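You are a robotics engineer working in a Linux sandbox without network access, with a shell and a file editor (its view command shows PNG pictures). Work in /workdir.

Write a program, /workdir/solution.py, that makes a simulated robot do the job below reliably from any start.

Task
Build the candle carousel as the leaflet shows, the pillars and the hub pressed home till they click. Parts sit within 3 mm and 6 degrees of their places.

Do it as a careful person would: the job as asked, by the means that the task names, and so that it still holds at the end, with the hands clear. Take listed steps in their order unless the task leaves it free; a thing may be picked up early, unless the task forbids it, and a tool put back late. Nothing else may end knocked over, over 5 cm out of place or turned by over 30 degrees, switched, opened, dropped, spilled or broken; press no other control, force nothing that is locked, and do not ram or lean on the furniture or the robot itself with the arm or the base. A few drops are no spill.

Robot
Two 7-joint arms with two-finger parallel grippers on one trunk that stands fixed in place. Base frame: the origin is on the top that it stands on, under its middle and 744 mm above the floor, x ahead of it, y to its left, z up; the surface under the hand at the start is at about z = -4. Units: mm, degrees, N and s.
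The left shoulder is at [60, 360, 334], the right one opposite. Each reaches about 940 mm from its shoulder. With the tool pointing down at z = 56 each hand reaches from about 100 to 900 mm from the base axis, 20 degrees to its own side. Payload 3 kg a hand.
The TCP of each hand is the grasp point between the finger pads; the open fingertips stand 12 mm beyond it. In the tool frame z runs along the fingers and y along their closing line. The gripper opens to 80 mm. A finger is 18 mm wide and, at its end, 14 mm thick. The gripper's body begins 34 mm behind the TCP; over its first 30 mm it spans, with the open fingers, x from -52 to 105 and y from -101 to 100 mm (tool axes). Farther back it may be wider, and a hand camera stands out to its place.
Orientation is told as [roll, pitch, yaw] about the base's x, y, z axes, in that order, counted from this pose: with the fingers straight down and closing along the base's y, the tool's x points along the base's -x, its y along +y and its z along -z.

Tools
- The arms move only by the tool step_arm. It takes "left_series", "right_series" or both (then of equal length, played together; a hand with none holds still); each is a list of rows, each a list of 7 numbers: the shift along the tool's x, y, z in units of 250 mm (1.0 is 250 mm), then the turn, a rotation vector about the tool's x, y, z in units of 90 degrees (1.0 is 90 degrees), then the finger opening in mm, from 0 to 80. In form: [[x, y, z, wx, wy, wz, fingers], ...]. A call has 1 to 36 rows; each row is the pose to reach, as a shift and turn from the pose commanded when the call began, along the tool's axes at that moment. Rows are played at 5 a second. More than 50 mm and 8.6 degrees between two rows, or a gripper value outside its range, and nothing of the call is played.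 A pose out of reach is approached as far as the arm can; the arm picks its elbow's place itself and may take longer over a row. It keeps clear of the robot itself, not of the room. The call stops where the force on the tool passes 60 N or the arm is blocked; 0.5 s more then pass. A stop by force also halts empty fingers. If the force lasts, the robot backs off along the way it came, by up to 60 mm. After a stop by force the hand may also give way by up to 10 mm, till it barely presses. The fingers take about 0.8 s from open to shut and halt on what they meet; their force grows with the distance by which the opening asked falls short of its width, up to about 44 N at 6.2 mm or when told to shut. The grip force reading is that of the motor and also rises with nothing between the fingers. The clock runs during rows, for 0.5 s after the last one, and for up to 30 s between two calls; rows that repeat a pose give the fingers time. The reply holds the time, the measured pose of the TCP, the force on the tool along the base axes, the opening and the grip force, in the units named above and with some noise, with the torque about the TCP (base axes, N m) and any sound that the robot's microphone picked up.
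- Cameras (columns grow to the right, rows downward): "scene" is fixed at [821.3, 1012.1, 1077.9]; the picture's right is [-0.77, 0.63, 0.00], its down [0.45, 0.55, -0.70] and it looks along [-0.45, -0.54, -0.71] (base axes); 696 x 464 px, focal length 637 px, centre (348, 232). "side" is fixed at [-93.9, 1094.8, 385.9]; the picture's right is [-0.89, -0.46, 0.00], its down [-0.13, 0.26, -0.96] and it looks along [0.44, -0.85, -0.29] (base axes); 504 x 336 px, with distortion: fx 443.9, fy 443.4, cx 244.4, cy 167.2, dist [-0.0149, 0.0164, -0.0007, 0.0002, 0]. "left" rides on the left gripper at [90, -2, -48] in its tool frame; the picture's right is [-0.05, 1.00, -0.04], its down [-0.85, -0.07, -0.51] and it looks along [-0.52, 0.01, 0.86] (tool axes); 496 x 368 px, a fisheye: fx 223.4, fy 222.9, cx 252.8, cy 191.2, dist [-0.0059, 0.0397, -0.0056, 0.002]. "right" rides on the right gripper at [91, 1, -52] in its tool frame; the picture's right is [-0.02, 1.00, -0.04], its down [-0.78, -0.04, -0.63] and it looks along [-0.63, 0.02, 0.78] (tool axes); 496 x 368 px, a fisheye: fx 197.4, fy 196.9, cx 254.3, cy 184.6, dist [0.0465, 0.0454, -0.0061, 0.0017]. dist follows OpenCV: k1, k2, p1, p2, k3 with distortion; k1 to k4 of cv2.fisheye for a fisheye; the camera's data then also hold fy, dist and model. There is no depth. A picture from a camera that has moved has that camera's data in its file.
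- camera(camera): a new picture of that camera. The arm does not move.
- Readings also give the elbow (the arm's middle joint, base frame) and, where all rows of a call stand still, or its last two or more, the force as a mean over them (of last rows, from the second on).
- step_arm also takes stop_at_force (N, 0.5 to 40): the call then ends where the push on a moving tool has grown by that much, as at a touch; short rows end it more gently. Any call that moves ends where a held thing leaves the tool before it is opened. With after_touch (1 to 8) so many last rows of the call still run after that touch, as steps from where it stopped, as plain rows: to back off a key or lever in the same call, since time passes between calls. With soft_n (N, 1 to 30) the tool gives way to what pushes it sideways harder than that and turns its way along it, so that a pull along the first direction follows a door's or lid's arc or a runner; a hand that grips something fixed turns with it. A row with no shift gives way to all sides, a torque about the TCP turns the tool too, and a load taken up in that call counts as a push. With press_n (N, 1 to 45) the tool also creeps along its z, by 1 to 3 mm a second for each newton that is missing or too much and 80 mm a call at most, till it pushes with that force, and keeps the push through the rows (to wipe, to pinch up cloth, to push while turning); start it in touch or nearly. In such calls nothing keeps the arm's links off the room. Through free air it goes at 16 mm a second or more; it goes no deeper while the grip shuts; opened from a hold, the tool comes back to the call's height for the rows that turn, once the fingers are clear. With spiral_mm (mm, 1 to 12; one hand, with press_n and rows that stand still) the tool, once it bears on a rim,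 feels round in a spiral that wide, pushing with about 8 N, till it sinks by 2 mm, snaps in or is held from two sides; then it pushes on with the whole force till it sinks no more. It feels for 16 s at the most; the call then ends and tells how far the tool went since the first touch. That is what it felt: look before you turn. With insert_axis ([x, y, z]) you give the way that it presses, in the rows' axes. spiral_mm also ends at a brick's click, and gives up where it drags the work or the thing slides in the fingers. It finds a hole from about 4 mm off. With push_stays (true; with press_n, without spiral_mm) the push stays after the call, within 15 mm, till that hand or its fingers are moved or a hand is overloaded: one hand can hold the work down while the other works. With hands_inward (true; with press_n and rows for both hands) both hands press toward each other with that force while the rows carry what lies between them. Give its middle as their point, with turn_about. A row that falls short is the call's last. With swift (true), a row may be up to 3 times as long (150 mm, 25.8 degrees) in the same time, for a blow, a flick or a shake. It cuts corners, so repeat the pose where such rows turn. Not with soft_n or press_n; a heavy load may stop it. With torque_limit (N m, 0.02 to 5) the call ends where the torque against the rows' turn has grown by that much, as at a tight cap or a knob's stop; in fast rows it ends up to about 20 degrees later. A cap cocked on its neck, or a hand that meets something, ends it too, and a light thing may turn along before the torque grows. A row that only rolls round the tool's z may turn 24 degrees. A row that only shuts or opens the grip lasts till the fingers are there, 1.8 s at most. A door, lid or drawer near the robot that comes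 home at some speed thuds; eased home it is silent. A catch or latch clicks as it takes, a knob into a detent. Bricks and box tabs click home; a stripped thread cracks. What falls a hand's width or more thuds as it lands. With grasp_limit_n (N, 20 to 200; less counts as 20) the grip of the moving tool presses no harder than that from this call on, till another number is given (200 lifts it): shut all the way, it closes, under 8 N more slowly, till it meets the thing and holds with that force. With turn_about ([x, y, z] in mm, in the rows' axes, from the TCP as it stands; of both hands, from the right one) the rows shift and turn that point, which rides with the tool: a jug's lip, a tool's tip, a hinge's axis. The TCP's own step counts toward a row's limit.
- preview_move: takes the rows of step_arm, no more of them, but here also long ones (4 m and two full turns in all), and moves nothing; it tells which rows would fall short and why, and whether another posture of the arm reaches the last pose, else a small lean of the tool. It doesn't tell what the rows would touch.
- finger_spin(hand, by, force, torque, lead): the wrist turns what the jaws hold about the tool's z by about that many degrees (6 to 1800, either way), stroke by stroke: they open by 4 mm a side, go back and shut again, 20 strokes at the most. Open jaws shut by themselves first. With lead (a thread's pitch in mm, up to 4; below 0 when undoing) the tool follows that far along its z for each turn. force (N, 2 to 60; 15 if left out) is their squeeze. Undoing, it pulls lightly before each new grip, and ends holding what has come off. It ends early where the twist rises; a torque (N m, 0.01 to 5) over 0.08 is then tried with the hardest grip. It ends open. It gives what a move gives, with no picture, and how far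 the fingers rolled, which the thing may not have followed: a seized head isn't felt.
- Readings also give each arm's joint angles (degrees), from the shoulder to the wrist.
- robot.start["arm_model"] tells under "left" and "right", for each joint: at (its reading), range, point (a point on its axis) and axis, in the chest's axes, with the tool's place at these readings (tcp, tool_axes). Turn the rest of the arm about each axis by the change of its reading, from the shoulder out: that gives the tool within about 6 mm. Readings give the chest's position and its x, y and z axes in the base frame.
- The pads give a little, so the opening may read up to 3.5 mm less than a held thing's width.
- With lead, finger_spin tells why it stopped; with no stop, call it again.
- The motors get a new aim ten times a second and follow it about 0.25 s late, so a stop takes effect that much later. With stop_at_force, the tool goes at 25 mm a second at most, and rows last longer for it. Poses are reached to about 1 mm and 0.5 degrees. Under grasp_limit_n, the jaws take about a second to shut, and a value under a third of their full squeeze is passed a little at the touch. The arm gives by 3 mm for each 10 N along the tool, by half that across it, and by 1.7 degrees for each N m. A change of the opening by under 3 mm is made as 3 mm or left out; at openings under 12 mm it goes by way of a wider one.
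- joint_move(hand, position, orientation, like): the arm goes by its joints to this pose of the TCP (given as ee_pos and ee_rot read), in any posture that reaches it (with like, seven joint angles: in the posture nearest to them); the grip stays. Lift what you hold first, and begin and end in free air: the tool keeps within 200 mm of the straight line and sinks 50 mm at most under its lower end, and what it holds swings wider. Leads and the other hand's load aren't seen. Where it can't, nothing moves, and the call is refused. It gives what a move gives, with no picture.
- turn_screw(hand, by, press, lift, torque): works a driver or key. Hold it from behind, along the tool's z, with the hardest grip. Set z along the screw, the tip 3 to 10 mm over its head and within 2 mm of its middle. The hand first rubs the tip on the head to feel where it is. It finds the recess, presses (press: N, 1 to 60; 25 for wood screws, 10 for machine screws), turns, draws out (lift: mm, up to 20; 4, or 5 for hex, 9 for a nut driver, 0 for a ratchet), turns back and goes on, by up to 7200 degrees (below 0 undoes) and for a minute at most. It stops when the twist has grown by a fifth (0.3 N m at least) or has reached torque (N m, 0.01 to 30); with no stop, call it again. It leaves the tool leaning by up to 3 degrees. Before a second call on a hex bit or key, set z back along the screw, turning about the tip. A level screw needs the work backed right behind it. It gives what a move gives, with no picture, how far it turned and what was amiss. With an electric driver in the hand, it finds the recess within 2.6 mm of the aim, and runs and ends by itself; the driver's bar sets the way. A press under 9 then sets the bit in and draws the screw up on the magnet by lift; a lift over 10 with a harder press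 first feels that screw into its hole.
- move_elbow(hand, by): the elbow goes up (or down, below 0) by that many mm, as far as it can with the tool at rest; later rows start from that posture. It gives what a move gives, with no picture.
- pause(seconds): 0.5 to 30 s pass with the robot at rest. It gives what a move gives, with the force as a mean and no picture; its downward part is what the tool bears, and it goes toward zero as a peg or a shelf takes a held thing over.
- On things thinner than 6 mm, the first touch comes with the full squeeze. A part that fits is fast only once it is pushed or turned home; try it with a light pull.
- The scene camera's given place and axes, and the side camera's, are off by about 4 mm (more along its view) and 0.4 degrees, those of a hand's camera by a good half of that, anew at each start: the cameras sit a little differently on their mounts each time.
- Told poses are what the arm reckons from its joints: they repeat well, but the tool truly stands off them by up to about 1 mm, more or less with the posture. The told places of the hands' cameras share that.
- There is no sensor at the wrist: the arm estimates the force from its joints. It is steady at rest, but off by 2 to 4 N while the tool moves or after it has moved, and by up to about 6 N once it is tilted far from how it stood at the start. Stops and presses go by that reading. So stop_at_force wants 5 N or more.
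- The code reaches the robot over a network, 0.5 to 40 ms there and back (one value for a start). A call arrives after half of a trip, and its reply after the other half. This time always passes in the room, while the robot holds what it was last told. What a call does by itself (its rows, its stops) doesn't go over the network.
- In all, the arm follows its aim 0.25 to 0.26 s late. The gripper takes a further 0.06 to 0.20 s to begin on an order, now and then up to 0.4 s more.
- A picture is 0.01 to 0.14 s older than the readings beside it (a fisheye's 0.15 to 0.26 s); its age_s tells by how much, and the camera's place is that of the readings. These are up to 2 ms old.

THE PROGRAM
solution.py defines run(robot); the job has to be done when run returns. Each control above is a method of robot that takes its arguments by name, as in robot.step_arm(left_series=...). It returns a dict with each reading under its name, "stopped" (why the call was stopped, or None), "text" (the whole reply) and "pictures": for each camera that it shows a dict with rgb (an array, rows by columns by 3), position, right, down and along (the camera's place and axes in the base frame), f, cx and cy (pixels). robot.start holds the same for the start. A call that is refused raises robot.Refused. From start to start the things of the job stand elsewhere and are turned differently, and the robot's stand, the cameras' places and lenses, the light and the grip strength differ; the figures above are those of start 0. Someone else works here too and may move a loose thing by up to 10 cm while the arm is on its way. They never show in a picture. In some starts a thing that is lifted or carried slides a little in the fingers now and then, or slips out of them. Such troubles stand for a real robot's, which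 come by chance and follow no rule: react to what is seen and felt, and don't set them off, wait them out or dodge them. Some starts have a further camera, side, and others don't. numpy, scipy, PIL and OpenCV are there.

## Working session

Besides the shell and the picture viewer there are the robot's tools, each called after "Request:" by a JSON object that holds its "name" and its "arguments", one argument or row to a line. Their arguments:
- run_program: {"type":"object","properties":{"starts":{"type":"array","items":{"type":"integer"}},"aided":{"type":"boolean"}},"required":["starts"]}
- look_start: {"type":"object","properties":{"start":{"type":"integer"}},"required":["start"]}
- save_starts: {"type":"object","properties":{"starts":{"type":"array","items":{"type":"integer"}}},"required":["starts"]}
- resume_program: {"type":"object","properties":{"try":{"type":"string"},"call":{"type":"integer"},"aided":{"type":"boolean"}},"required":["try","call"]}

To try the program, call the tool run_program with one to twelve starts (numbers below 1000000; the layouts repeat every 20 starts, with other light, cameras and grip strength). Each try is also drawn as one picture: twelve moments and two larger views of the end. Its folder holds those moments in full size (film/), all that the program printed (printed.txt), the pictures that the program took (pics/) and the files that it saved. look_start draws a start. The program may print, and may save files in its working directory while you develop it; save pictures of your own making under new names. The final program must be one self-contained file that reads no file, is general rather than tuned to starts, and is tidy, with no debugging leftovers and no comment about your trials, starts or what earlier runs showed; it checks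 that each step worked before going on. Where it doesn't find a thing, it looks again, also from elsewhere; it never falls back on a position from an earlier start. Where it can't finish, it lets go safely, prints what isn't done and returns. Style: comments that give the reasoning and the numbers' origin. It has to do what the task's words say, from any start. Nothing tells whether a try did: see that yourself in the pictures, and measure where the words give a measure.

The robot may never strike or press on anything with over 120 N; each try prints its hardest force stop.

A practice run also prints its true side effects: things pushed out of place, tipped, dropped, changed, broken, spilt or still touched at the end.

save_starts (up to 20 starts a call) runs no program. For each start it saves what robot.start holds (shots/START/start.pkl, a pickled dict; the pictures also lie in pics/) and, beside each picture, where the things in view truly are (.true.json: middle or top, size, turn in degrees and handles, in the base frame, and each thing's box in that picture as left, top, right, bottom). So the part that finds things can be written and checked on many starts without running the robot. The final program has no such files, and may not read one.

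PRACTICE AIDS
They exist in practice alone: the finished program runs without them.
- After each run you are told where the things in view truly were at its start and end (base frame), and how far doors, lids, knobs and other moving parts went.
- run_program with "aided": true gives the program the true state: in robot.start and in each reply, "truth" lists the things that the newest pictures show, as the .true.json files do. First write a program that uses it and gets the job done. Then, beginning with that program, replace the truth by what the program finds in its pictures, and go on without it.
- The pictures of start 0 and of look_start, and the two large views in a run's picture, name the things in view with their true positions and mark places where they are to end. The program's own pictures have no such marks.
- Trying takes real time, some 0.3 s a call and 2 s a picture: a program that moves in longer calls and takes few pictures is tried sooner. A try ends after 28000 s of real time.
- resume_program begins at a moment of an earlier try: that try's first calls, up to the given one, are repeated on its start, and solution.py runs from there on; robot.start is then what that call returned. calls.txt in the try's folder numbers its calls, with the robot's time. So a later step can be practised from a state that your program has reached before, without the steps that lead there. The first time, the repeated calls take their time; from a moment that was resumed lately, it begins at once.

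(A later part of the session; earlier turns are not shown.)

```bash
cd /workdir && sed -n '30,200p' src/d_solid.py
```

```text
def rod(paint, radius, z0, z1, at=(0, 0)):
    return turned(paint, [(radius, z0), (radius, z1)], at)


def hull(paint, corners):
    return [("hull", (np.array(corners, float), PAINT[paint]))]


def box(paint, xs, ys, zs, frame=np.eye(4)):
    return hull(paint, apply(frame, [(x, y, z) for x in xs for y in ys for z in zs]))


def spread(a, b, spacing):
    """Points between a and b, the ends left out, and the line's direction at each."""
    count = max(1, int(round(norm(b - a) / spacing)))
    return a + np.outer((np.arange(count) + 0.5) / count, b - a), np.tile(unit(b - a), (count, 1))


class Shape:
    """A union of painted frustums and convex hulls."""

    def __init__(self, solids, scale=1.0):
        self.scale = scale
        self.cones = np.array([data for kind, data in solids if kind == "cone"], float).reshape(-1, 7)
        self.cones[:, :6] *= scale
        self.hulls, self.edges = [], []
        self.core = [spot for cone in self.cones for spot in self._core(*cone)]  # (point, paint) well inside
        for corners, paint in (data for kind, data in solids if kind == "hull"):
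            mesh = ConvexHull(corners * scale)
            self.core += [(0.4 * mesh.points.mean(0) + 0.6 * corner, paint) for corner in mesh.points[::3]]
            self.hulls.append((np.unique(mesh.equations.round(5), axis=0), paint))
            for face, others in enumerate(mesh.neighbors):
                for k, other in enumerate(others):
                    if face < other and mesh.equations[face, :3] @ mesh.equations[other, :3] < 0.999:
                        self.edges.append(mesh.points[np.delete(mesh.simplices[face], k)])
        self.rims = np.unique(np.vstack([self.cones[:, :4], self.cones[:, [0, 1, 4, 5]]]), axis=0)
        self.skin = self._skin()
        self.middle = (self.skin.min(0) + self.skin.max(0)) / 2
        self.radius = norm(self.skin - self.middle).max() + 3

    @staticmethod
    def _core(x, y, r0, z0, r1, z1, paint):
        if r1 > 20 or z1 - z0 < 0.5:
            return [(vec(x, y, 0) + polar(r1 - 5, angle, z1), int(paint)) for angle in range(0, 360, 60)]
        return [(point, int(paint)) for point in spread(vec(x, y, z0), vec(x, y, z1), 15)[0]]

    @staticmethod
    def _ring(x, y, radius, z, spacing):
        count = 2 * max(3, int(np.pi * radius / spacing))
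        angle = np.arange(count) * 2 * np.pi / count
        c, s = np.cos(angle), np.sin(angle)
        return np.c_[x + radius * c, y + radius * s, z + 0 * c], np.c_[-s, c, 0 * c]

    def _skin(self):
        """Points about 6 mm apart on the edges and the round walls."""
        points = [np.vstack([a, b, spread(a, b, 6)[0]]) for a, b in self.edges]
        for x, y, r0, z0, r1, z1, _ in self.cones:
            for share in np.linspace(0, 1, 2 + int((z1 - z0) / 6)):
                points.append(self._ring(x, y, r0 + share * (r1 - r0), z0 + share * (z1 - z0), 6)[0])
        points = np.vstack(points)
        return points[np.unique(np.round(points / 2.5), axis=0, return_index=True)[1]]

    @cached_property
    def rests(self):
        """The directions, at least 20 degrees apart, that point down when the shape has come to rest on a floor."""
        points, found = self.skin - self.skin.mean(0), []
        planes = ConvexHull(points).equations
        around = np.array([turn(polar(tip, angle)) @ UP for tip in (4, 15) for angle in range(0, 360, 30)])
        for plane in planes[np.argsort(-planes[:, 3])]:
            down, height = plane[:3], -plane[3]
            # It rests where no small turn would lower its middle.
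            lowest = (points @ turn_onto(UP, down + 1e-6) @ around.T).max(0).min()
            if lowest > height - 0.2 and all(down @ other < 0.94 for other in found):
                found.append(down)
        return found

    def creases(self, eye, spacing):
        """Points and tangents of all lines that may be an outline as seen from eye."""
        lines = [spread(a, b, spacing) for a, b in self.edges]
        lines += [self._ring(*rim, spacing) for rim in self.rims]
        for x, y, r0, z0, r1, z1, _ in self.cones:
            away = eye - vec(x, y, 0)
            cosine = (r0 + (r1 - r0) * (eye[2] - z0) / (z1 - z0)) / max(norm(away[:2]), 1e-6)
            if abs(cosine) < 1 and z1 - z0 > 1:
                for side in (-1, 1):
                    angle = bearing(away) + side * np.degrees(np.arccos(cosine))
                    a, b = vec(x, y, 0) + polar(r0, angle, z0), vec(x, y, 0) + polar(r1, angle, z1)
                    shortening = norm(np.cross(unit(b - a), unit(a - eye)))
                    lines.append(spread(a, b, spacing / max(shortening, 0.1)))
        return np.vstack([line[0] for line in lines]), np.vstack([line[1] for line in lines])

    def cast(self, eye, rays):
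        """How far each ray from eye goes till it meets the shape (inf if never), and the paint there."""
        depths, paints = [], []
        with np.errstate(all="ignore"):
            if len(self.cones):
                x, y, r0, z0, r1, z1, paint = self.cones.T[:, :, None]
                slope = (r1 - r0) / (z1 - z0)
                ox, oy, radius = eye[0] - x, eye[1] - y, r0 + slope * (eye[2] - z0)
                dx, dy, dz = rays.T
                a = dx * dx + dy * dy - (slope * dz) ** 2
                b = ox * dx + oy * dy - radius * slope * dz
                c = ox * ox + oy * oy - radius * radius
                ends = (z0 - eye[2]) / dz, (z1 - eye[2]) / dz
                enter, leave = np.maximum(np.minimum(*ends), 0), np.maximum(*ends)
                depth = np.where(((a * enter + 2 * b) * enter + c <= 0) & (leave > 0), enter, np.inf)
                for sign in (-1, 1):
                    wall = (-b + sign * np.sqrt(b * b - a * c)) / a
                    depth = np.where((wall > enter) & (wall < leave) & (wall < depth), wall, depth)
                depths += list(depth)
                paints += list(paint[:, 0])
            for planes, paint in self.hulls:
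                facing = planes[:, :3] @ rays.T
                reach = -(planes[:, :3] @ eye + planes[:, 3])[:, None] / facing
                enter = np.where(facing < 0, reach, 0).max(0)
                leave = np.where(facing >= 0, reach, np.inf).min(0)
                depths.append(np.where(enter < leave, enter, np.inf))
                paints.append(paint)
        depths = np.array(depths)
        return depths.min(0), np.array(paints, int)[depths.argmin(0)]

    def distance(self, points):
        """A lower bound of the points' distances from the shape; below 0 inside."""
        best = np.full(len(points), np.inf)
        for planes, _ in self.hulls:
            best = np.minimum(best, (planes[:, :3] @ points.T + planes[:, 3:]).max(0))
        for x, y, r0, z0, r1, z1, _ in self.cones:
            radial = np.hypot(points[:, 0] - x, points[:, 1] - y) - max(r0, r1)
            best = np.minimum(best, np.maximum(radial, np.maximum(z0 - points[:, 2], points[:, 2] - z1)))
        return best

    def clearance(self, other, T):
        """How far another shape, at T in this one's frame, stays from it."""
        return min(self.distance(apply(T, other.skin)).min(), other.distance(apply(inverse(T), self.skin)).min())
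```

```bash
cd /workdir && python3 - <<'E'
import sys; sys.path.insert(0,'dev')
from ed import sub,span
sub('f_','''    score = sum(Outline(view, shape, pose(pivot - UP * height), [*others, *view.load]).scores(poses, 2)[0] for view in views)
''','''    straight = pose(pivot - UP * height)
    score = sum(Outline(view, shape, straight, [*others, *view.load]).scores(poses, 2)[0] for view in views)
''')
sub('f_','''offset=offset) for view in views for shape, offset in members]''','''offset=offset)
                     for view in views for shape, offset in members]''')
span('g_','''    collar, shaft = apply(T''','''class World''','''    def shows(view):
        brass = likeness(View.sample(view.tint, view.pixels(collar)), PAINT["brass"]).max() > 0.5
        return brass and np.median(norm(View.sample(view.tint, view.pixels(shaft))[:, :2])) < 0.1

    collar = apply(T, grid(range(-4, 5, 2), range(-4, 5, 2), range(24, 31)))
    shaft = apply(T, grid([0], [0], range(40, 170)))
    return np.mean([shows(view) for view in views]) > 0.6


''')
sub('g_','in which it may lie after a fall: on the table, on something or across its edge.','in which it may lie after a fall: on the table, on a thing or over an edge.')
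sub('g_','''upright((0, 0, 0), yaw)) for yaw in (0, 120, 240))''','''upright((0, 0, 0), yaw))
                                 for yaw in (0, 120, 240))''')
sub('g_','''        found = []
        for size in (0.97''','''        found, behind = [], self.the("base").middle + (330, 0, 0)
        for size in (0.97''')
sub('g_','''self.search("leaflet", views, self.the("base").middle + (330, 0, 0), 260)]''','''self.search("leaflet", views, behind, 260)]''')
sub('g_','''            free &= np.isinf(view.cast(thing.shape, T, points)[0]) & np.isinf(view.cast(view.hand, view.tool, points)[0])
''','''            free &= view.sees_past([(thing.shape, T)], points)
''')
sub('g_','''                covers = [(view.hand, view.tool), *view.load, *self.solids(self.all("tray"))]
                bare = view.shows(pixels) & np.all([np.isinf(view.cast(*cover, cells)[0]) for cover in covers], axis=0)
''','''                bare = view.shows(pixels) & view.sees_past(view.load + self.solids(self.all("tray")), cells)
''')
sub('f_','''        return depth.reshape(points.shape[:-1]), paint.reshape(points.shape[:-1])
''','''        return depth.reshape(points.shape[:-1]), paint.reshape(points.shape[:-1])

    def sees_past(self, others, points):
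        """Whether the rays toward these points miss the hand and the others, which are (shape, pose) pairs."""
        return np.all([np.isinf(self.cast(*other, points)[0]) for other in [(self.hand, self.tool), *others]], axis=0)
''')
sub('g_','''        self.ratio = risen / stayed, free.sum()  # DEV
''','')
sub('h_','''            easy = self.chain.is_easy(joints) and self.link_gap(joints, balls) > min(0, self.link_gap(self.joints, balls))
''','''            easy = (self.chain.is_easy(joints)
                    and self.link_gap(joints, balls) > min(0, self.link_gap(self.joints, balls)))
''')
sub('h_',''', up)) for up in (0, 15) for angle in (60, 90, 30))''',''', up))
                       for up in (0, 15) for angle in (60, 90, 30))''')
sub('i_','''                if arm.gap(self.hand, T, self.balls) < 0 or (shift[:2].any() and arm.gap(arm.hand(40), T, self.balls) < 2):
                    break
''','''                if arm.gap(self.hand, T, self.balls) < 0:
                    break
                if shift[:2].any() and arm.gap(arm.hand(40), T, self.balls) < 2:
                    break
''')
sub('i_',"The tool's pose at the thing as it was seen last. The hub is round, so the turn of its holes doesn't count.","The tool's pose at the thing as it was seen last. The hub is round, so its turn doesn't count.")
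sub('i_',"What the posture adds to the cost: a swung or folded elbow, a twisted or straight wrist leave few ways out.","The posture's cost: a swung or folded elbow, a twisted or straight wrist leave few ways out.")
sub('i_','''        moves += [Move(40 + stand.cost + abs(tilt) / 10 + norm(stand.tool[:3, 3] - thing.middle) / 10, stand, None, grip)
                  for (_, _, tilt), stand in plan_picks(world, arm, [thing], grip, grasps)]
''','''        for (_, _, tilt), stand in plan_picks(world, arm, [thing], grip, grasps):
            awkwardness = (abs(tilt) + norm(stand.tool[:3, 3] - thing.middle)) / 10
            moves.append(Move(DETOUR + stand.cost + awkwardness, stand, None, grip))
''')
sub('i_','if best.cost > 40 else ()','if best.cost > DETOUR else ()')
sub('i_','''EASY_REACH = 300''','''DETOUR = 40  # the cost of putting a part down elsewhere first; that of a grasp with hardly any room is 24
EASY_REACH = 300''')
sub('i_','min(8 * hits, 55 + hits / 5)','min(8 * hits, DETOUR + 15 + hits / 5)')
sub('i_',"Yields tool poses, over the carousel, at which the held part points to the other hand as far as the fingers do.","Yields tool poses, over the carousel, at which the held part and the fingers point alike to the other hand.")
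sub('i_','''            clutter = arm.world.table + (RACK_TOP if loose else RIM_TOP)
            gap = min(arm.gap(self.hand, self.tool, balls), body[:, 2].min() - clutter)''','''            ground = arm.world.table + (RACK_TOP if loose else RIM_TOP)
            gap = min(arm.gap(self.hand, self.tool, balls), body[:, 2].min() - ground)''')
sub('k_','''                print(f"{seats[0].kind if seats else 'tray'}: {failure}")''','''                print(f"Setback: {failure}")''')
sub('k_','''            print(failure)  # from so near''','''            print(f"Setback: {failure}")  # from so near''')
sub('j_','''print(f"the {thing.kind} is not where it was")''','''print(f"The {thing.kind} is not where it was.")''')
sub('k_','''        builder.build()
    except Failed as failure:
        builder.flaws.append(str(failure))
''','''        builder.build()
    except Exception as failure:  # whatever went wrong, the hands are to let go and leave
        builder.flaws.append(str(failure) if isinstance(failure, Failed) else repr(failure))
''')
E
sed -i "s/r=old(s,thing,\*a); D('  rack',thing.kind,np.round(getattr(s,'ratio',0),2)); return r/r=old(s,thing,*a); D('  rack',thing.kind,r); return r/" dev/hooks.py
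awk 'length>120 {print FILENAME":"FNR": "$0}' src/*.py; python3 dev/build.py final out=/tmp/fin.py; python3 -m pyflakes /tmp/fin.py 2>&1 | head; grep -n -i "start [0-9]\|trial\|earlier\|debug\|DEV\b\|truth\|open(" /tmp/fin.py
python3 - <<'E'
import ast,re
s=open('/tmp/fin.py').read(); t=ast.parse(s)
names=[n.name for n in ast.walk(t) if isinstance(n,(ast.FunctionDef,ast.ClassDef))]+[x.id for n in t.body if isinstance(n,ast.Assign) for x in ast.walk(n.targets[0]) if isinstance(x,ast.Name)]
names+=[n.attr for n in ast.walk(t) if isinstance(n,ast.Attribute) and isinstance(n.ctx,ast.Store)]
print('unused',[n for n in set(names) if len(re.findall(r'\b'+n+r'\b',s))<2])
E
```

```text
2479 lines
python3.13: No module named pyflakes
unused ['run']
```

```bash
cd /workdir && python3 - <<'E'
import sys; sys.path.insert(0,'dev')
from ed import sub,span
sub('k_','''                print(f"Setback: {failure}")
                self.arm =''','''                kinds = " or ".join(sorted({seat.kind for seat in seats})) or "tray"
                print(f"Setback with the {kinds}: {failure}")
                self.arm =''')
E
sleep 560; cut -c1-260 /tmp/k1.txt /tmp/k2.txt; pgrep -fc kinsim.py
```

```text
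bash: line 755: setsid: command not found
bash: line 755: setsid: command not found
0
```

```bash
for i in $(seq 56); do [ $(cat /tmp/k1.txt /tmp/k2.txt | grep -c '^ok') = 2 ] && break; sleep 10; done; cut -c1-300 /tmp/k1.txt /tmp/k2.txt
```

```text
bash: line 755: setsid: command not found
bash: line 755: setsid: command not found
```

```bash
cd /workdir/dev && grep -c "Setback with" ../src/k_build.py && export OMP_NUM_THREADS=1 && (python3 kinsim.py 300 325 > /tmp/k1.txt 2>&1 & python3 kinsim.py 325 350 > /tmp/k2.txt 2>&1; wait); cut -c1-300 /tmp/k1.txt /tmp/k2.txt
```

```text
1
Still running in the background as job /tmp/bash_jobs.1000/6d819c138867 (pid 20257).
```

```bash
cut -c1-400 /tmp/k1.txt /tmp/k2.txt
```

```text
ok 25
ok 25
```

```bash
cd /workdir && python3 dev/build.py
```

```text
2613 lines
```

Request:
{"name": "run_program", "arguments": {
  "starts": [1008,2029,3050,4071,5092,6113,7134,8155,9176,10197,20218,30239]
}}

```text
start 1008: the program ran to its end; ended at 1093 s after 927 calls; force stops 0; side effects: none; picture: runs/056_start1008/film.png
truly, at the start (base frame, mm): carousel base middle [394.0, -54.0, 16.0], turned -122.0 degrees; spindle middle [473.0, 208.0, 105.0], turned -91.0 degrees; carousel disc middle [278.0, 226.0, 15.0], turned -2.0 degrees; fir tree middle [278.0, 390.0, 29.0], turned -32.0 degrees; toadstool middle [248.0, 428.0, 22.0], turned -21.0 degrees; wooden bell middle [220.0, 338.0, 23.0], turned -2.0 degrees; three-armed crown middle [423.0, -290.0, 20.0], turned 86.0 degrees; vane middle [227.0, -424.0, 23.0], turned -92.0 degrees; vane middle [276.0, -426.0, 23.0], turned -92.0 degrees; vane middle [326.0, -428.0, 23.0], turned -92.0 degrees; vane middle [375.0, -430.0, 23.0], turned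 -92.0 degrees; vane middle [425.0, -432.0, 23.0], turned -92.0 degrees; vane middle [474.0, -435.0, 23.0], turned -92.0 degrees; small red candle middle [361.0, 364.0, 35.0], turned 73.0 degrees; small red candle middle [362.0, 306.0, 35.0], turned -15.0 degrees; small red candle middle [383.0, 260.0, 35.0], turned 161.0 degrees
truly, at the end (base frame, mm): carousel base middle [394.0, -54.0, 16.0], turned -122.0 degrees; spindle middle [395.0, -54.0, 122.0], turned -123.0 degrees; carousel disc middle [394.0, -54.0, 62.0], turned 118.0 degrees; fir tree middle [425.0, -38.0, 82.0], turned -53.0 degrees; toadstool middle [365.0, -36.0, 75.0], turned -5.0 degrees; wooden bell middle [393.0, -89.0, 76.0], turned -87.0 degrees; three-armed crown middle [378.0, -62.0, 192.0], turned -152.0 degrees; vane middle [425.0, -110.0, 251.0], turned -62.0 degrees; vane middle [331.0, -52.0, 252.0], turned 178.0 degrees; vane middle [459.0, -56.0, 251.0], turned -2.0 degrees; vane middle [365.0, 3.0, 252.0], turned 118.0 degrees; vane middle [361.0, -108.0, 252.0], turned -122.0 degrees; vane middle [429.0, 0.0, 251.0], turned 58.0 degrees; small red candle middle [327.0, -12.0, 52.0], turned -77.0 degrees; small red candle middle [464.0, -17.0, 52.0], turned 13.0 degrees; small red candle middle [391.0, -133.0, 52.0], turned 55.0 degrees

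start 2029: the program ran to its end; ended at 1043 s after 910 calls; force stops 0; side effects: none; picture: runs/056_start2029/film.png
truly, at the start (base frame, mm): carousel base middle [339.0, -43.0, 13.0], turned -60.0 degrees; spindle middle [474.0, 172.0, 95.0], turned -91.0 degrees; carousel disc middle [284.0, 208.0, 12.0], turned -82.0 degrees; fir tree middle [271.0, 367.0, 25.0], turned -176.0 degrees; toadstool middle [321.0, 306.0, 18.0], turned -83.0 degrees; wooden bell middle [256.0, 294.0, 19.0], turned -165.0 degrees; three-armed crown middle [420.0, -312.0, 18.0], turned -16.0 degrees; vane middle [262.0, -435.0, 19.0], turned -97.0 degrees; vane middle [308.0, -440.0, 19.0], turned -97.0 degrees; vane middle [354.0, -446.0, 19.0], turned -97.0 degrees; vane middle [400.0, -451.0, 19.0], turned -97.0 degrees; vane middle [446.0, -457.0, 19.0], turned -97.0 degrees; vane middle [492.0, -463.0, 19.0], turned -97.0 degrees; small red candle middle [386.0, 309.0, 30.0], turned 173.0 degrees; small red candle middle [385.0, 265.0, 30.0], turned 119.0 degrees; small red candle middle [404.0, 217.0, 30.0], turned -32.0 degrees
truly, at the end (base frame, mm): carousel base middle [339.0, -43.0, 13.0], turned -60.0 degrees; spindle middle [339.0, -44.0, 111.0], turned -123.0 degrees; carousel disc middle [339.0, -44.0, 55.0], turned -60.0 degrees; fir tree middle [310.0, -60.0, 74.0], turned 63.0 degrees; toadstool middle [367.0, -60.0, 67.0], turned 74.0 degrees; wooden bell middle [339.0, -12.0, 68.0], turned -70.0 degrees; three-armed crown middle [324.0, -34.0, 177.0], turned 150.0 degrees; vane middle [279.0, -46.0, 233.0], turned -177.0 degrees; vane middle [371.0, -94.0, 232.0], turned -57.0 degrees; vane middle [399.0, -41.0, 232.0],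 turned 3.0 degrees; vane middle [307.0, 7.0, 233.0], turned 123.0 degrees; vane middle [366.0, 9.0, 233.0], turned 63.0 degrees; vane middle [311.0, -97.0, 232.0], turned -117.0 degrees; small red candle middle [339.0, 31.0, 46.0], turned 10.0 degrees; small red candle middle [274.0, -81.0, 46.0], turned 100.0 degrees; small red candle middle [403.0, -81.0, 46.0], turned 35.0 degrees

start 3050: the program ran to its end; ended at 1165 s after 997 calls; force stops 0; side effects: none; picture: runs/056_start3050/film.png
truly, at the start (base frame, mm): carousel base middle [304.0, 3.0, 22.0], turned -102.0 degrees; spindle middle [503.0, 184.0, 105.0], turned -91.0 degrees; carousel disc middle [291.0, 207.0, 21.0], turned -113.0 degrees; fir tree middle [261.0, 390.0, 34.0], turned -72.0 degrees; toadstool middle [252.0, 279.0, 27.0], turned -51.0 degrees; wooden bell middle [309.0, 352.0, 28.0], turned 100.0 degrees; three-armed crown middle [369.0, -237.0, 25.0], turned 66.0 degrees; vane middle [222.0, -424.0, 28.0], turned -82.0 degrees; vane middle [268.0, -418.0, 28.0], turned -82.0 degrees; vane middle [315.0, -411.0, 28.0], turned -82.0 degrees; vane middle [361.0, -405.0, 28.0], turned -82.0 degrees; vane middle [408.0, -399.0, 28.0], turned -82.0 degrees; vane middle [454.0, -393.0, 28.0], turned -82.0 degrees; small red candle middle [412.0, 321.0, 39.0], turned -91.0 degrees; small red candle middle [412.0, 276.0, 39.0], turned -1.0 degrees; small red candle middle [401.0, 207.0, 39.0], turned 121.0 degrees
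truly, at the end (base frame, mm): carousel base middle [304.0, 4.0, 22.0], turned -101.0 degrees; spindle middle [304.0, 5.0, 121.0], turned -126.0 degrees; carousel disc middle [304.0, 4.0, 65.0], turned -99.0 degrees; fir tree middle [271.0, 10.0, 83.0], turned 4.0 degrees; toadstool middle [315.0, -26.0, 77.0], turned -30.0 degrees; wooden bell middle [324.0, 30.0, 78.0], turned 79.0 degrees; three-armed crown middle [292.0, -8.0, 188.0], turned -131.0 degrees; vane middle [292.0, -54.0, 245.0], turned -102.0 degrees; vane middle [316.0, 65.0, 244.0], turned 78.0 degrees; vane middle [259.0, 46.0, 244.0], turned 138.0 degrees; vane middle [349.0, -35.0, 245.0], turned -42.0 degrees; vane middle [246.0, -13.0, 244.0], turned -162.0 degrees; vane middle [362.0, 25.0, 244.0], turned 18.0 degrees; small red candle middle [231.0, 19.0, 55.0], turned -173.0 degrees; small red candle middle [354.0, 60.0, 55.0], turned 132.0 degrees; small red candle middle [328.0, -67.0, 55.0], turned 39.0 degrees

start 4071: the program ran to its end; ended at 265 s after 150 calls; force stops 0; side effects: none; picture: runs/056_start4071/film.png
truly, at the start (base frame, mm): carousel base middle [292.0, 6.0, 19.0], turned -56.0 degrees; spindle middle [450.0, 229.0, 103.0], turned -84.0 degrees; carousel disc middle [238.0, 236.0, 18.0], turned 77.0 degrees; fir tree middle [194.0, 299.0, 31.0], turned 100.0 degrees; toadstool middle [243.0, 348.0, 25.0], turned 46.0 degrees; wooden bell middle [210.0, 407.0, 26.0], turned 171.0 degrees; three-armed crown middle [462.0, -297.0, 22.0], turned 91.0 degrees; vane middle [266.0, -424.0, 25.0], turned -92.0 degrees; vane middle [313.0, -426.0, 25.0], turned -92.0 degrees; vane middle [360.0, -428.0, 25.0], turned -92.0 degrees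; vane middle [406.0, -430.0, 25.0], turned -92.0 degrees; vane middle [453.0, -432.0, 25.0], turned -92.0 degrees; vane middle [500.0, -434.0, 25.0], turned -92.0 degrees; small red candle middle [345.0, 350.0, 37.0], turned 69.0 degrees; small red candle middle [350.0, 305.0, 37.0], turned -65.0 degrees; small red candle middle [354.0, 261.0, 37.0], turned -138.0 degrees
truly, at the end (base frame, mm): carousel base middle [292.0, 6.0, 19.0], turned -56.0 degrees; spindle middle [292.0, 8.0, 119.0], turned -128.0 degrees; carousel disc middle [230.0, 37.0, 51.0], turned -56.0 degrees; fir tree middle [194.0, 299.0, 31.0], turned 100.0 degrees; toadstool middle [243.0, 348.0, 25.0], turned 46.0 degrees; wooden bell middle [210.0, 407.0, 26.0], turned 171.0 degrees; three-armed crown middle [462.0, -297.0, 22.0], turned 91.0 degrees; vane middle [266.0, -424.0, 25.0], turned -92.0 degrees; vane middle [313.0, -426.0, 25.0], turned -92.0 degrees; vane middle [360.0, -428.0, 25.0], turned -92.0 degrees; vane middle [406.0, -430.0, 25.0], turned -92.0 degrees; vane middle [453.0, -432.0, 25.0], turned -92.0 degrees; vane middle [500.0, -434.0, 25.0], turned -92.0 degrees; small red candle middle [345.0, 350.0, 37.0], turned 69.0 degrees; small red candle middle [350.0, 305.0, 37.0], turned -65.0 degrees; small red candle middle [354.0, 261.0, 37.0], turned -138.0 degrees

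start 5092: the program ran to its end; ended at 2002 s after 1486 calls; force stops 0; side effects: none; picture: runs/056_start5092/film.png
truly, at the start (base frame, mm): carousel base middle [347.0, -145.0, 14.0], turned -105.0 degrees; spindle middle [461.0, 109.0, 97.0], turned -92.0 degrees; carousel disc middle [275.0, 127.0, 13.0], turned 75.0 degrees; fir tree middle [223.0, 246.0, 26.0], turned -178.0 degrees; toadstool middle [229.0, 302.0, 19.0], turned 136.0 degrees; wooden bell middle [298.0, 257.0, 20.0], turned -122.0 degrees; three-armed crown middle [380.0, -325.0, 9.0], turned -168.0 degrees; vane middle [281.0, -578.0, 20.0], turned -76.0 degrees; vane middle [326.0, -567.0, 20.0], turned -76.0 degrees; vane middle [372.0, -556.0, 20.0], turned -76.0 degrees; vane middle [417.0, -544.0, 20.0], turned -76.0 degrees; vane middle [462.0, -533.0, 20.0], turned -76.0 degrees; vane middle [507.0, -522.0, 20.0], turned -76.0 degrees; small red candle middle [375.0, 248.0, 31.0], turned -92.0 degrees; small red candle middle [374.0, 204.0, 31.0], turned -179.0 degrees; small red candle middle [372.0, 159.0, 31.0], turned -164.0 degrees
truly, at the end (base frame, mm): carousel base middle [352.0, -145.0, 14.0], turned -102.0 degrees; spindle middle [352.0, -146.0, 113.0], turned -119.0 degrees; carousel disc middle [352.0, -146.0, 56.0], turned 21.0 degrees; fir tree middle [364.0, -176.0, 75.0], turned 154.0 degrees; toadstool middle [373.0, -121.0, 69.0], turned -179.0 degrees; wooden bell middle [320.0, -140.0, 69.0], turned 119.0 degrees; three-armed crown middle [341.0, -158.0, 179.0], turned -132.0 degrees; vane middle [297.0, -170.0, 235.0], turned -156.0 degrees; vane middle [345.0, -206.0, 234.0], turned -96.0 degrees; vane middle [401.0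, -182.0, 234.0], turned -36.0 degrees; vane middle [359.0, -86.0, 235.0], turned 84.0 degrees; vane middle [408.0, -122.0, 235.0], turned 24.0 degrees; vane middle [304.0, -111.0, 235.0], turned 144.0 degrees; small red candle middle [376.0, -215.0, 47.0], turned 16.0 degrees; small red candle middle [402.0, -89.0, 47.0], turned 2.0 degrees; small red candle middle [280.0, -130.0, 47.0], turned 112.0 degrees

start 6113: the program ran to its end; ended at 1195 s after 1032 calls; force stops 0; side effects: none; picture: runs/056_start6113/film.png
truly, at the start (base frame, mm): carousel base middle [367.0, -132.0, 19.0], turned -113.0 degrees; spindle middle [423.0, 56.0, 104.0], turned -78.0 degrees; carousel disc middle [235.0, 46.0, 18.0], turned 117.0 degrees; fir tree middle [173.0, 127.0, 31.0], turned 102.0 degrees; toadstool middle [209.0, 152.0, 24.0], turned 52.0 degrees; wooden bell middle [175.0, 182.0, 25.0], turned 57.0 degrees; three-armed crown middle [446.0, -398.0, 23.0], turned -78.0 degrees; vane middle [293.0, -557.0, 25.0], turned -78.0 degrees; vane middle [340.0, -548.0, 25.0], turned -78.0 degrees; vane middle [387.0, -538.0, 25.0], turned -78.0 degrees; vane middle [434.0, -528.0, 25.0], turned -78.0 degrees; vane middle [480.0, -519.0, 25.0], turned -78.0 degrees; vane middle [527.0, -509.0, 25.0], turned -78.0 degrees; small red candle middle [307.0, 174.0, 36.0], turned -61.0 degrees; small red candle middle [293.0, 135.0, 36.0], turned -26.0 degrees; small red candle middle [300.0, 96.0, 36.0], turned 157.0 degrees
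truly, at the end (base frame, mm): carousel base middle [371.0, -132.0, 19.0], turned -111.0 degrees; spindle middle [371.0, -131.0, 120.0], turned -99.0 degrees; carousel disc middle [371.0, -132.0, 62.0], turned 127.0 degrees; fir tree middle [398.0, -111.0, 81.0], turned 127.0 degrees; toadstool middle [341.0, -119.0, 75.0], turned 138.0 degrees; wooden bell middle [376.0, -165.0, 76.0], turned 29.0 degrees; three-armed crown middle [388.0, -138.0, 188.0], turned -21.0 degrees; vane middle [348.0, -187.0, 246.0], turned -113.0 degrees; vane middle [334.0, -81.0, 245.0], turned 127.0 degrees; vane middle [409.0, -179.0, 246.0], turned -53.0 degrees; vane middle [433.0, -122.0, 245.0], turned 7.0 degrees; vane middle [395.0, -73.0, 245.0], turned 67.0 degrees; vane middle [310.0, -138.0, 246.0], turned -173.0 degrees; small red candle middle [384.0, -207.0, 52.0], turned 86.0 degrees; small red candle middle [430.0, -83.0, 52.0], turned 61.0 degrees; small red candle middle [299.0, -105.0, 52.0], turned -150.0 degrees

start 7134: the program ran to its end; ended at 1111 s after 977 calls; force stops 0; side effects: none; picture: runs/056_start7134/film.png
truly, at the start (base frame, mm): carousel base middle [349.0, -38.0, 13.0], turned -86.0 degrees; spindle middle [510.0, 225.0, 96.0], turned -77.0 degrees; carousel disc middle [294.0, 220.0, 12.0], turned -123.0 degrees; fir tree middle [286.0, 343.0, 25.0], turned 160.0 degrees; toadstool middle [242.0, 274.0, 19.0], turned -125.0 degrees; wooden bell middle [226.0, 366.0, 19.0], turned -66.0 degrees; three-armed crown middle [426.0, -322.0, 15.0], turned -19.0 degrees; vane middle [246.0, -479.0, 19.0], turned -88.0 degrees; vane middle [292.0, -478.0, 19.0], turned -88.0 degrees; vane middle [339.0, -477.0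, 19.0], turned -88.0 degrees; vane middle [386.0, -476.0, 19.0], turned -88.0 degrees; vane middle [432.0, -474.0, 19.0], turned -88.0 degrees; vane middle [479.0, -473.0, 19.0], turned -88.0 degrees; small red candle middle [390.0, 337.0, 30.0], turned 175.0 degrees; small red candle middle [400.0, 293.0, 30.0], turned 170.0 degrees; small red candle middle [410.0, 250.0, 30.0], turned 176.0 degrees
truly, at the end (base frame, mm): carousel base middle [349.0, -39.0, 13.0], turned -86.0 degrees; spindle middle [349.0, -39.0, 112.0], turned -115.0 degrees; carousel disc middle [349.0, -39.0, 56.0], turned 153.0 degrees; fir tree middle [364.0, -10.0, 74.0], turned -102.0 degrees; toadstool middle [317.0, -41.0, 68.0], turned 107.0 degrees; wooden bell middle [367.0, -67.0, 69.0], turned -92.0 degrees; three-armed crown middle [366.0, -37.0, 179.0], turned 4.0 degrees; vane middle [300.0, -72.0, 235.0], turned -147.0 degrees; vane middle [353.0, -99.0, 235.0], turned -87.0 degrees; vane middle [296.0, -12.0, 235.0], turned 153.0 degrees; vane middle [400.0, -5.0, 234.0], turned 33.0 degrees; vane middle [404.0, -66.0, 234.0], turned -27.0 degrees; vane middle [347.0, 22.0, 234.0], turned 93.0 degrees; small red candle middle [381.0, 28.0, 46.0], turned 25.0 degrees; small red candle middle [391.0, -101.0, 46.0], turned -127.0 degrees; small red candle middle [274.0, -45.0, 46.0], turned 96.0 degrees

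start 8155: the program ran to its end; ended at 1114 s after 943 calls; force stops 0; side effects: none; picture: runs/056_start8155/film.png
truly, at the start (base frame, mm): carousel base middle [385.0, -126.0, 15.0], turned -84.0 degrees; spindle middle [461.0, 130.0, 104.0], turned -81.0 degrees; carousel disc middle [269.0, 118.0, 14.0], turned 146.0 degrees; fir tree middle [243.0, 257.0, 28.0], turned -55.0 degrees; toadstool middle [180.0, 206.0, 21.0], turned -123.0 degrees; wooden bell middle [199.0, 282.0, 22.0], turned 157.0 degrees; three-armed crown middle [438.0, -361.0, 19.0], turned 49.0 degrees; vane middle [269.0, -537.0, 22.0], turned -86.0 degrees; vane middle [319.0, -533.0, 22.0], turned -86.0 degrees; vane middle [368.0, -530.0, 22.0], turned -86.0 degrees; vane middle [417.0, -526.0, 22.0], turned -86.0 degrees; vane middle [467.0, -523.0, 22.0], turned -86.0 degrees; vane middle [516.0, -519.0, 22.0], turned -86.0 degrees; small red candle middle [345.0, 258.0, 34.0], turned -114.0 degrees; small red candle middle [353.0, 211.0, 34.0], turned -98.0 degrees; small red candle middle [368.0, 136.0, 34.0], turned -129.0 degrees
truly, at the end (base frame, mm): carousel base middle [385.0, -126.0, 15.0], turned -84.0 degrees; spindle middle [385.0, -125.0, 121.0], turned -102.0 degrees; carousel disc middle [385.0, -126.0, 61.0], turned 153.0 degrees; fir tree middle [400.0, -95.0, 80.0], turned 86.0 degrees; toadstool middle [351.0, -127.0, 74.0], turned 30.0 degrees; wooden bell middle [404.0, -154.0, 75.0], turned -158.0 degrees; three-armed crown middle [375.0, -110.0, 191.0], turned 126.0 degrees; vane middle [391.0, -188.0, 251.0], turned -86.0 degrees; vane middle [328.0, -97.0, 251.0], turned 154.0 degrees; vane middle [381.0, -60.0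, 250.0], turned 94.0 degrees; vane middle [444.0, -152.0, 251.0], turned -26.0 degrees; vane middle [333.0, -160.0, 251.0], turned -146.0 degrees; vane middle [439.0, -88.0, 250.0], turned 34.0 degrees; small red candle middle [432.0, -190.0, 51.0], turned -12.0 degrees; small red candle middle [418.0, -54.0, 51.0], turned 51.0 degrees; small red candle middle [307.0, -134.0, 51.0], turned 142.0 degrees

start 9176: the program ran to its end; ended at 1221 s after 1036 calls; force stops 0; side effects: none; picture: runs/056_start9176/film.png
truly, at the start (base frame, mm): carousel base middle [335.0, 9.0, 15.0], turned -46.0 degrees; spindle middle [461.0, 194.0, 98.0], turned -90.0 degrees; carousel disc middle [282.0, 206.0, 14.0], turned -155.0 degrees; fir tree middle [233.0, 290.0, 27.0], turned 131.0 degrees; toadstool middle [249.0, 386.0, 20.0], turned 55.0 degrees; wooden bell middle [272.0, 321.0, 21.0], turned 64.0 degrees; three-armed crown middle [412.0, -260.0, 19.0], turned 56.0 degrees; vane middle [269.0, -436.0, 21.0], turned -85.0 degrees; vane middle [316.0, -433.0, 21.0], turned -85.0 degrees; vane middle [362.0, -429.0, 21.0], turned -85.0 degrees; vane middle [409.0, -425.0, 21.0], turned -85.0 degrees; vane middle [455.0, -421.0, 21.0], turned -85.0 degrees; vane middle [501.0, -417.0, 21.0], turned -85.0 degrees; small red candle middle [370.0, 330.0, 32.0], turned -30.0 degrees; small red candle middle [349.0, 290.0, 32.0], turned -95.0 degrees; small red candle middle [347.0, 230.0, 32.0], turned 18.0 degrees
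truly, at the end (base frame, mm): carousel base middle [335.0, 8.0, 15.0], turned -45.0 degrees; spindle middle [336.0, 9.0, 114.0], turned -119.0 degrees; carousel disc middle [335.0, 8.0, 57.0], turned -169.0 degrees; fir tree middle [329.0, 41.0, 76.0], turned -165.0 degrees; toadstool middle [311.0, -13.0, 70.0], turned -42.0 degrees; wooden bell middle [367.0, -2.0, 70.0], turned 75.0 degrees; three-armed crown middle [319.0, 13.0, 180.0], turned 165.0 degrees; vane middle [279.0, -6.0, 236.0], turned -165.0 degrees; vane middle [395.0, 25.0, 236.0], turned 15.0 degrees; vane middle [379.0, -33.0, 236.0], turned -45.0 degrees; vane middle [294.0, 52.0, 236.0], turned 135.0 degrees; vane middle [352.0, 68.0, 235.0], turned 75.0 degrees; vane middle [321.0, -49.0, 236.0], turned -105.0 degrees; small red candle middle [408.0, -11.0, 48.0], turned 49.0 degrees; small red candle middle [316.0, 80.0, 48.0], turned 107.0 degrees; small red candle middle [283.0, -44.0, 48.0], turned -83.0 degrees

start 10197: the program ran to its end; ended at 1058 s after 939 calls; force stops 0; side effects: none; picture: runs/056_start10197/film.png
truly, at the start (base frame, mm): carousel base middle [368.0, 20.0, 16.0], turned -91.0 degrees; spindle middle [475.0, 227.0, 100.0], turned -83.0 degrees; carousel disc middle [277.0, 235.0, 15.0], turned -30.0 degrees; fir tree middle [220.0, 295.0, 28.0], turned 29.0 degrees; toadstool middle [269.0, 364.0, 22.0], turned 59.0 degrees; wooden bell middle [209.0, 395.0, 23.0], turned 80.0 degrees; three-armed crown middle [443.0, -241.0, 19.0], turned -70.0 degrees; vane middle [272.0, -460.0, 22.0], turned -81.0 degrees; vane middle [318.0, -453.0, 22.0], turned -81.0 degrees; vane middle [365.0, -446.0, 22.0], turned -81.0 degrees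; vane middle [411.0, -439.0, 22.0], turned -81.0 degrees; vane middle [458.0, -432.0, 22.0], turned -81.0 degrees; vane middle [504.0, -425.0, 22.0], turned -81.0 degrees; small red candle middle [367.0, 353.0, 33.0], turned 19.0 degrees; small red candle middle [372.0, 308.0, 33.0], turned 132.0 degrees; small red candle middle [377.0, 263.0, 33.0], turned -94.0 degrees
truly, at the end (base frame, mm): carousel base middle [368.0, 20.0, 16.0], turned -91.0 degrees; spindle middle [369.0, 20.0, 116.0], turned -116.0 degrees; carousel disc middle [368.0, 20.0, 59.0], turned -98.0 degrees; fir tree middle [336.0, 25.0, 78.0], turned -159.0 degrees; toadstool middle [380.0, -10.0, 71.0], turned -37.0 degrees; wooden bell middle [389.0, 47.0, 72.0], turned 39.0 degrees; three-armed crown middle [386.0, 19.0, 183.0], turned -1.0 degrees; vane middle [317.0, 51.0, 240.0], turned 150.0 degrees; vane middle [370.0, -40.0, 240.0], turned -90.0 degrees; vane middle [423.0, -10.0, 239.0], turned -30.0 degrees; vane middle [317.0, -11.0, 240.0], turned -150.0 degrees; vane middle [369.0, 81.0, 240.0], turned 90.0 degrees; vane middle [422.0, 51.0, 239.0], turned 30.0 degrees; small red candle middle [293.0, 22.0, 49.0], turned -67.0 degrees; small red candle middle [408.0, 85.0, 49.0], turned -99.0 degrees; small red candle middle [405.0, -46.0, 49.0], turned -107.0 degrees

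start 20218: the program ran to its end; ended at 1327 s after 1123 calls; force stops 0; side effects: none; picture: runs/056_start20218/film.png
truly, at the start (base frame, mm): carousel base middle [367.0, -129.0, 15.0], turned -102.0 degrees; spindle middle [431.0, 104.0, 103.0], turned -89.0 degrees; carousel disc middle [220.0, 137.0, 14.0], turned -45.0 degrees; fir tree middle [243.0, 257.0, 28.0], turned -89.0 degrees; toadstool middle [195.0, 221.0, 21.0], turned 113.0 degrees; wooden bell middle [176.0, 298.0, 22.0], turned 34.0 degrees; three-armed crown middle [419.0, -408.0, 19.0], turned 83.0 degrees; vane middle [214.0, -549.0, 21.0], turned -90.0 degrees; vane middle [263.0, -549.0, 21.0], turned -90.0 degrees; vane middle [312.0, -549.0, 21.0], turned -90.0 degrees; vane middle [361.0, -548.0, 21.0], turned -90.0 degrees; vane middle [410.0, -548.0, 21.0], turned -90.0 degrees; vane middle [460.0, -547.0, 21.0], turned -90.0 degrees; small red candle middle [331.0, 245.0, 33.0], turned 163.0 degrees; small red candle middle [332.0, 198.0, 33.0], turned -61.0 degrees; small red candle middle [334.0, 151.0, 33.0], turned -145.0 degrees
truly, at the end (base frame, mm): carousel base middle [367.0, -129.0, 15.0], turned -102.0 degrees; spindle middle [367.0, -129.0, 120.0], turned -106.0 degrees; carousel disc middle [367.0, -129.0, 60.0], turned 139.0 degrees; fir tree middle [390.0, -102.0, 79.0], turned -27.0 degrees; toadstool middle [333.0, -122.0, 73.0], turned -120.0 degrees; wooden bell middle [378.0, -161.0, 74.0], turned -74.0 degrees; three-armed crown middle [384.0, -132.0, 189.0], turned -12.0 degrees; vane middle [355.0, -190.0, 250.0], turned -101.0 degrees; vane middle [307.0, -149.0, 249.0], turned -160.0 degrees; vane middle [318.0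, -87.0, 248.0], turned 140.0 degrees; vane middle [416.0, -168.0, 249.0], turned -40.0 degrees; vane middle [427.0, -105.0, 248.0], turned 20.0 degrees; vane middle [378.0, -65.0, 248.0], turned 80.0 degrees; small red candle middle [391.0, -204.0, 50.0], turned -2.0 degrees; small red candle middle [419.0, -71.0, 50.0], turned -49.0 degrees; pillar middle [438.0, -144.0, 104.0], turned -123.0 degrees

start 30239: the program ran to its end; ended at 1186 s after 977 calls; force stops 0; side effects: none; picture: runs/056_start30239/film.png
truly, at the start (base frame, mm): carousel base middle [334.0, 26.0, 18.0], turned -101.0 degrees; spindle middle [515.0, 238.0, 106.0], turned -97.0 degrees; carousel disc middle [293.0, 279.0, 18.0], turned -22.0 degrees; fir tree middle [377.0, 405.0, 31.0], turned 164.0 degrees; toadstool middle [277.0, 374.0, 24.0], turned 114.0 degrees; wooden bell middle [283.0, 484.0, 25.0], turned -125.0 degrees; three-armed crown middle [375.0, -170.0, 15.0], turned -88.0 degrees; vane middle [213.0, -406.0, 25.0], turned -90.0 degrees; vane middle [262.0, -406.0, 25.0], turned -90.0 degrees; vane middle [311.0, -406.0, 25.0], turned -90.0 degrees; vane middle [360.0, -405.0, 25.0], turned -90.0 degrees; vane middle [408.0, -405.0, 25.0], turned -90.0 degrees; vane middle [457.0, -405.0, 25.0], turned -90.0 degrees; small red candle middle [438.0, 386.0, 37.0], turned -97.0 degrees; small red candle middle [432.0, 339.0, 37.0], turned -153.0 degrees; small red candle middle [426.0, 293.0, 37.0], turned -17.0 degrees
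truly, at the end (base frame, mm): carousel base middle [334.0, 26.0, 18.0], turned -101.0 degrees; spindle middle [333.0, 27.0, 122.0], turned -131.0 degrees; carousel disc middle [334.0, 26.0, 63.0], turned -88.0 degrees; fir tree middle [299.0, 26.0, 83.0], turned -67.0 degrees; toadstool middle [351.0, -3.0, 76.0], turned 12.0 degrees; wooden bell middle [349.0, 56.0, 77.0], turned -130.0 degrees; three-armed crown middle [321.0, 13.0, 192.0], turned -131.0 degrees; vane middle [380.0, -14.0, 251.0], turned -41.0 degrees; vane middle [285.0, 69.0, 250.0], turned 139.0 degrees; vane middle [392.0, 48.0, 251.0], turned 19.0 degrees; vane middle [273.0, 7.0, 250.0], turned -161.0 degrees; vane middle [320.0, -35.0, 251.0], turned -101.0 degrees; vane middle [344.0, 90.0, 250.0], turned 79.0 degrees; small red candle middle [258.0, 42.0, 53.0], turned -134.0 degrees; small red candle middle [386.0, 85.0, 53.0], turned -20.0 degrees; small red candle middle [359.0, -48.0, 53.0], turned -32.0 degrees
```

```bash
cd /workdir && dev/sum.sh 056 14 150 | grep -v "RETURNED\|!! side" ; for d in runs/056_*; do echo -n "$(grep -c "heard: snap" $d/printed.txt) "; done
```

```text
== 056_start1008
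[700 813s] !! check vane agr 0.64 n 200 in seat [ 1.9 -0.8 0.3] lean 1.7 yaw 0.6 
[852 995s] !! check vane agr 0.74 n 201 in seat [ 2.9 -0.7 1.4] lean 3.0 yaw 0.4 
[927 1093s] !! The carousel is built.
== 056_start2029
[910 1043s] !! The carousel is built.
== 056_start3050
[997 1165s] !! The carousel is built.
== 056_start4071
[140 190s] !! Setback with the disc: joint_move was refused: it found no way there; nothing moved
[140 190s] !! Setback with the disc: the right arm has no free way
[141 190s] !! Setback with the disc: joint_move was refused: it found no way there; nothing moved
[141 190s] !! Setback with the disc: the right arm has no free way
[142 190s] !! Setback with the disc: joint_move was refused: it found no way there; nothing moved
[142 190s] !! Setback with the disc: the right arm has no free way
[143 190s] !! Setback with the disc: joint_move was refused: it found no way there; nothing moved
[143 190s] !! Setback with the disc: the right arm has no free way
[144 190s] !! Setback with the disc: joint_move was refused: it found no way there; nothing moved
[144 190s] !! Setback with the disc: the right arm has no free way
[145 190s] !! Setback with the disc: joint_move was refused: it found no way there; nothing moved
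[145 190s] !! Setback with the disc: the right arm has no free way
[146 190s] !! Setback with the disc: joint_move was refused: it found no way there; nothing moved
[146 190s] !! Setback with the disc: the right arm has no free way
== 056_start5092
[258 425s] !! Setback with the disc: the base does not show where it should be
[421 631s] !! The bell is not where it was.
[427 638s] !! Setback with the bell or tree: something was moved
[898 1131s] !! The vane is not where it was.
[966 1247s] !! Setback with the vane: something was moved
[972 1280s] !! The vane is not where it was.
[1012 1343s] !! Setback with the vane: something was moved
[1147 1493s] !! Setback with the vane: the hub does not show where it should be
== 056_start6113
[296 375s] !! The pillar is not where it was.
[303 384s] !! Setback with the candle: something was moved
[541 632s] !! Setback with the pillar: it was put down, as this grip leads nowhere
[1032 1195s] !! The carousel is built.
== 056_start7134
[101 152s] !! Setback with the spindle: a close look calls for another plan
[977 1111s] !! The carousel is built.
== 056_start8155
[194 262s] !! Setback with the bell or toadstool or tree: the fingers touched something on their way down
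[943 1114s] !! The carousel is built.
== 056_start9176
[359 461s] !! The pillar is not where it was.
[367 474s] !! Setback with the candle: something was moved
[812 948s] !! check vane agr 0.73 n 180 in seat [ 3.5 -0.4 0.9] lean 0.8 yaw 0.1 
[1036 1221s] !! The carousel is built.
== 056_start10197
[939 1058s] !! The carousel is built.
== 056_start20218
[295 410s] !! Setback with the bell: the fingers touched something on their way down
[534 682s] !! Setback with the pillar: a close look calls for another plan
[903 1063s] !! Setback with the vane: it stopped 2.8 mm above its place
[1123 1327s] !! The carousel is built.
== 056_start30239
[242 344s] !! Setback with the bell or toadstool or tree: the tree slid in the fingers
[577 714s] !! Setback with the crown: the crown slid in the fingers
[977 1186s] !! The carousel is built.
4 4 4 4 4 4 0 4 4 4 4 4 
```

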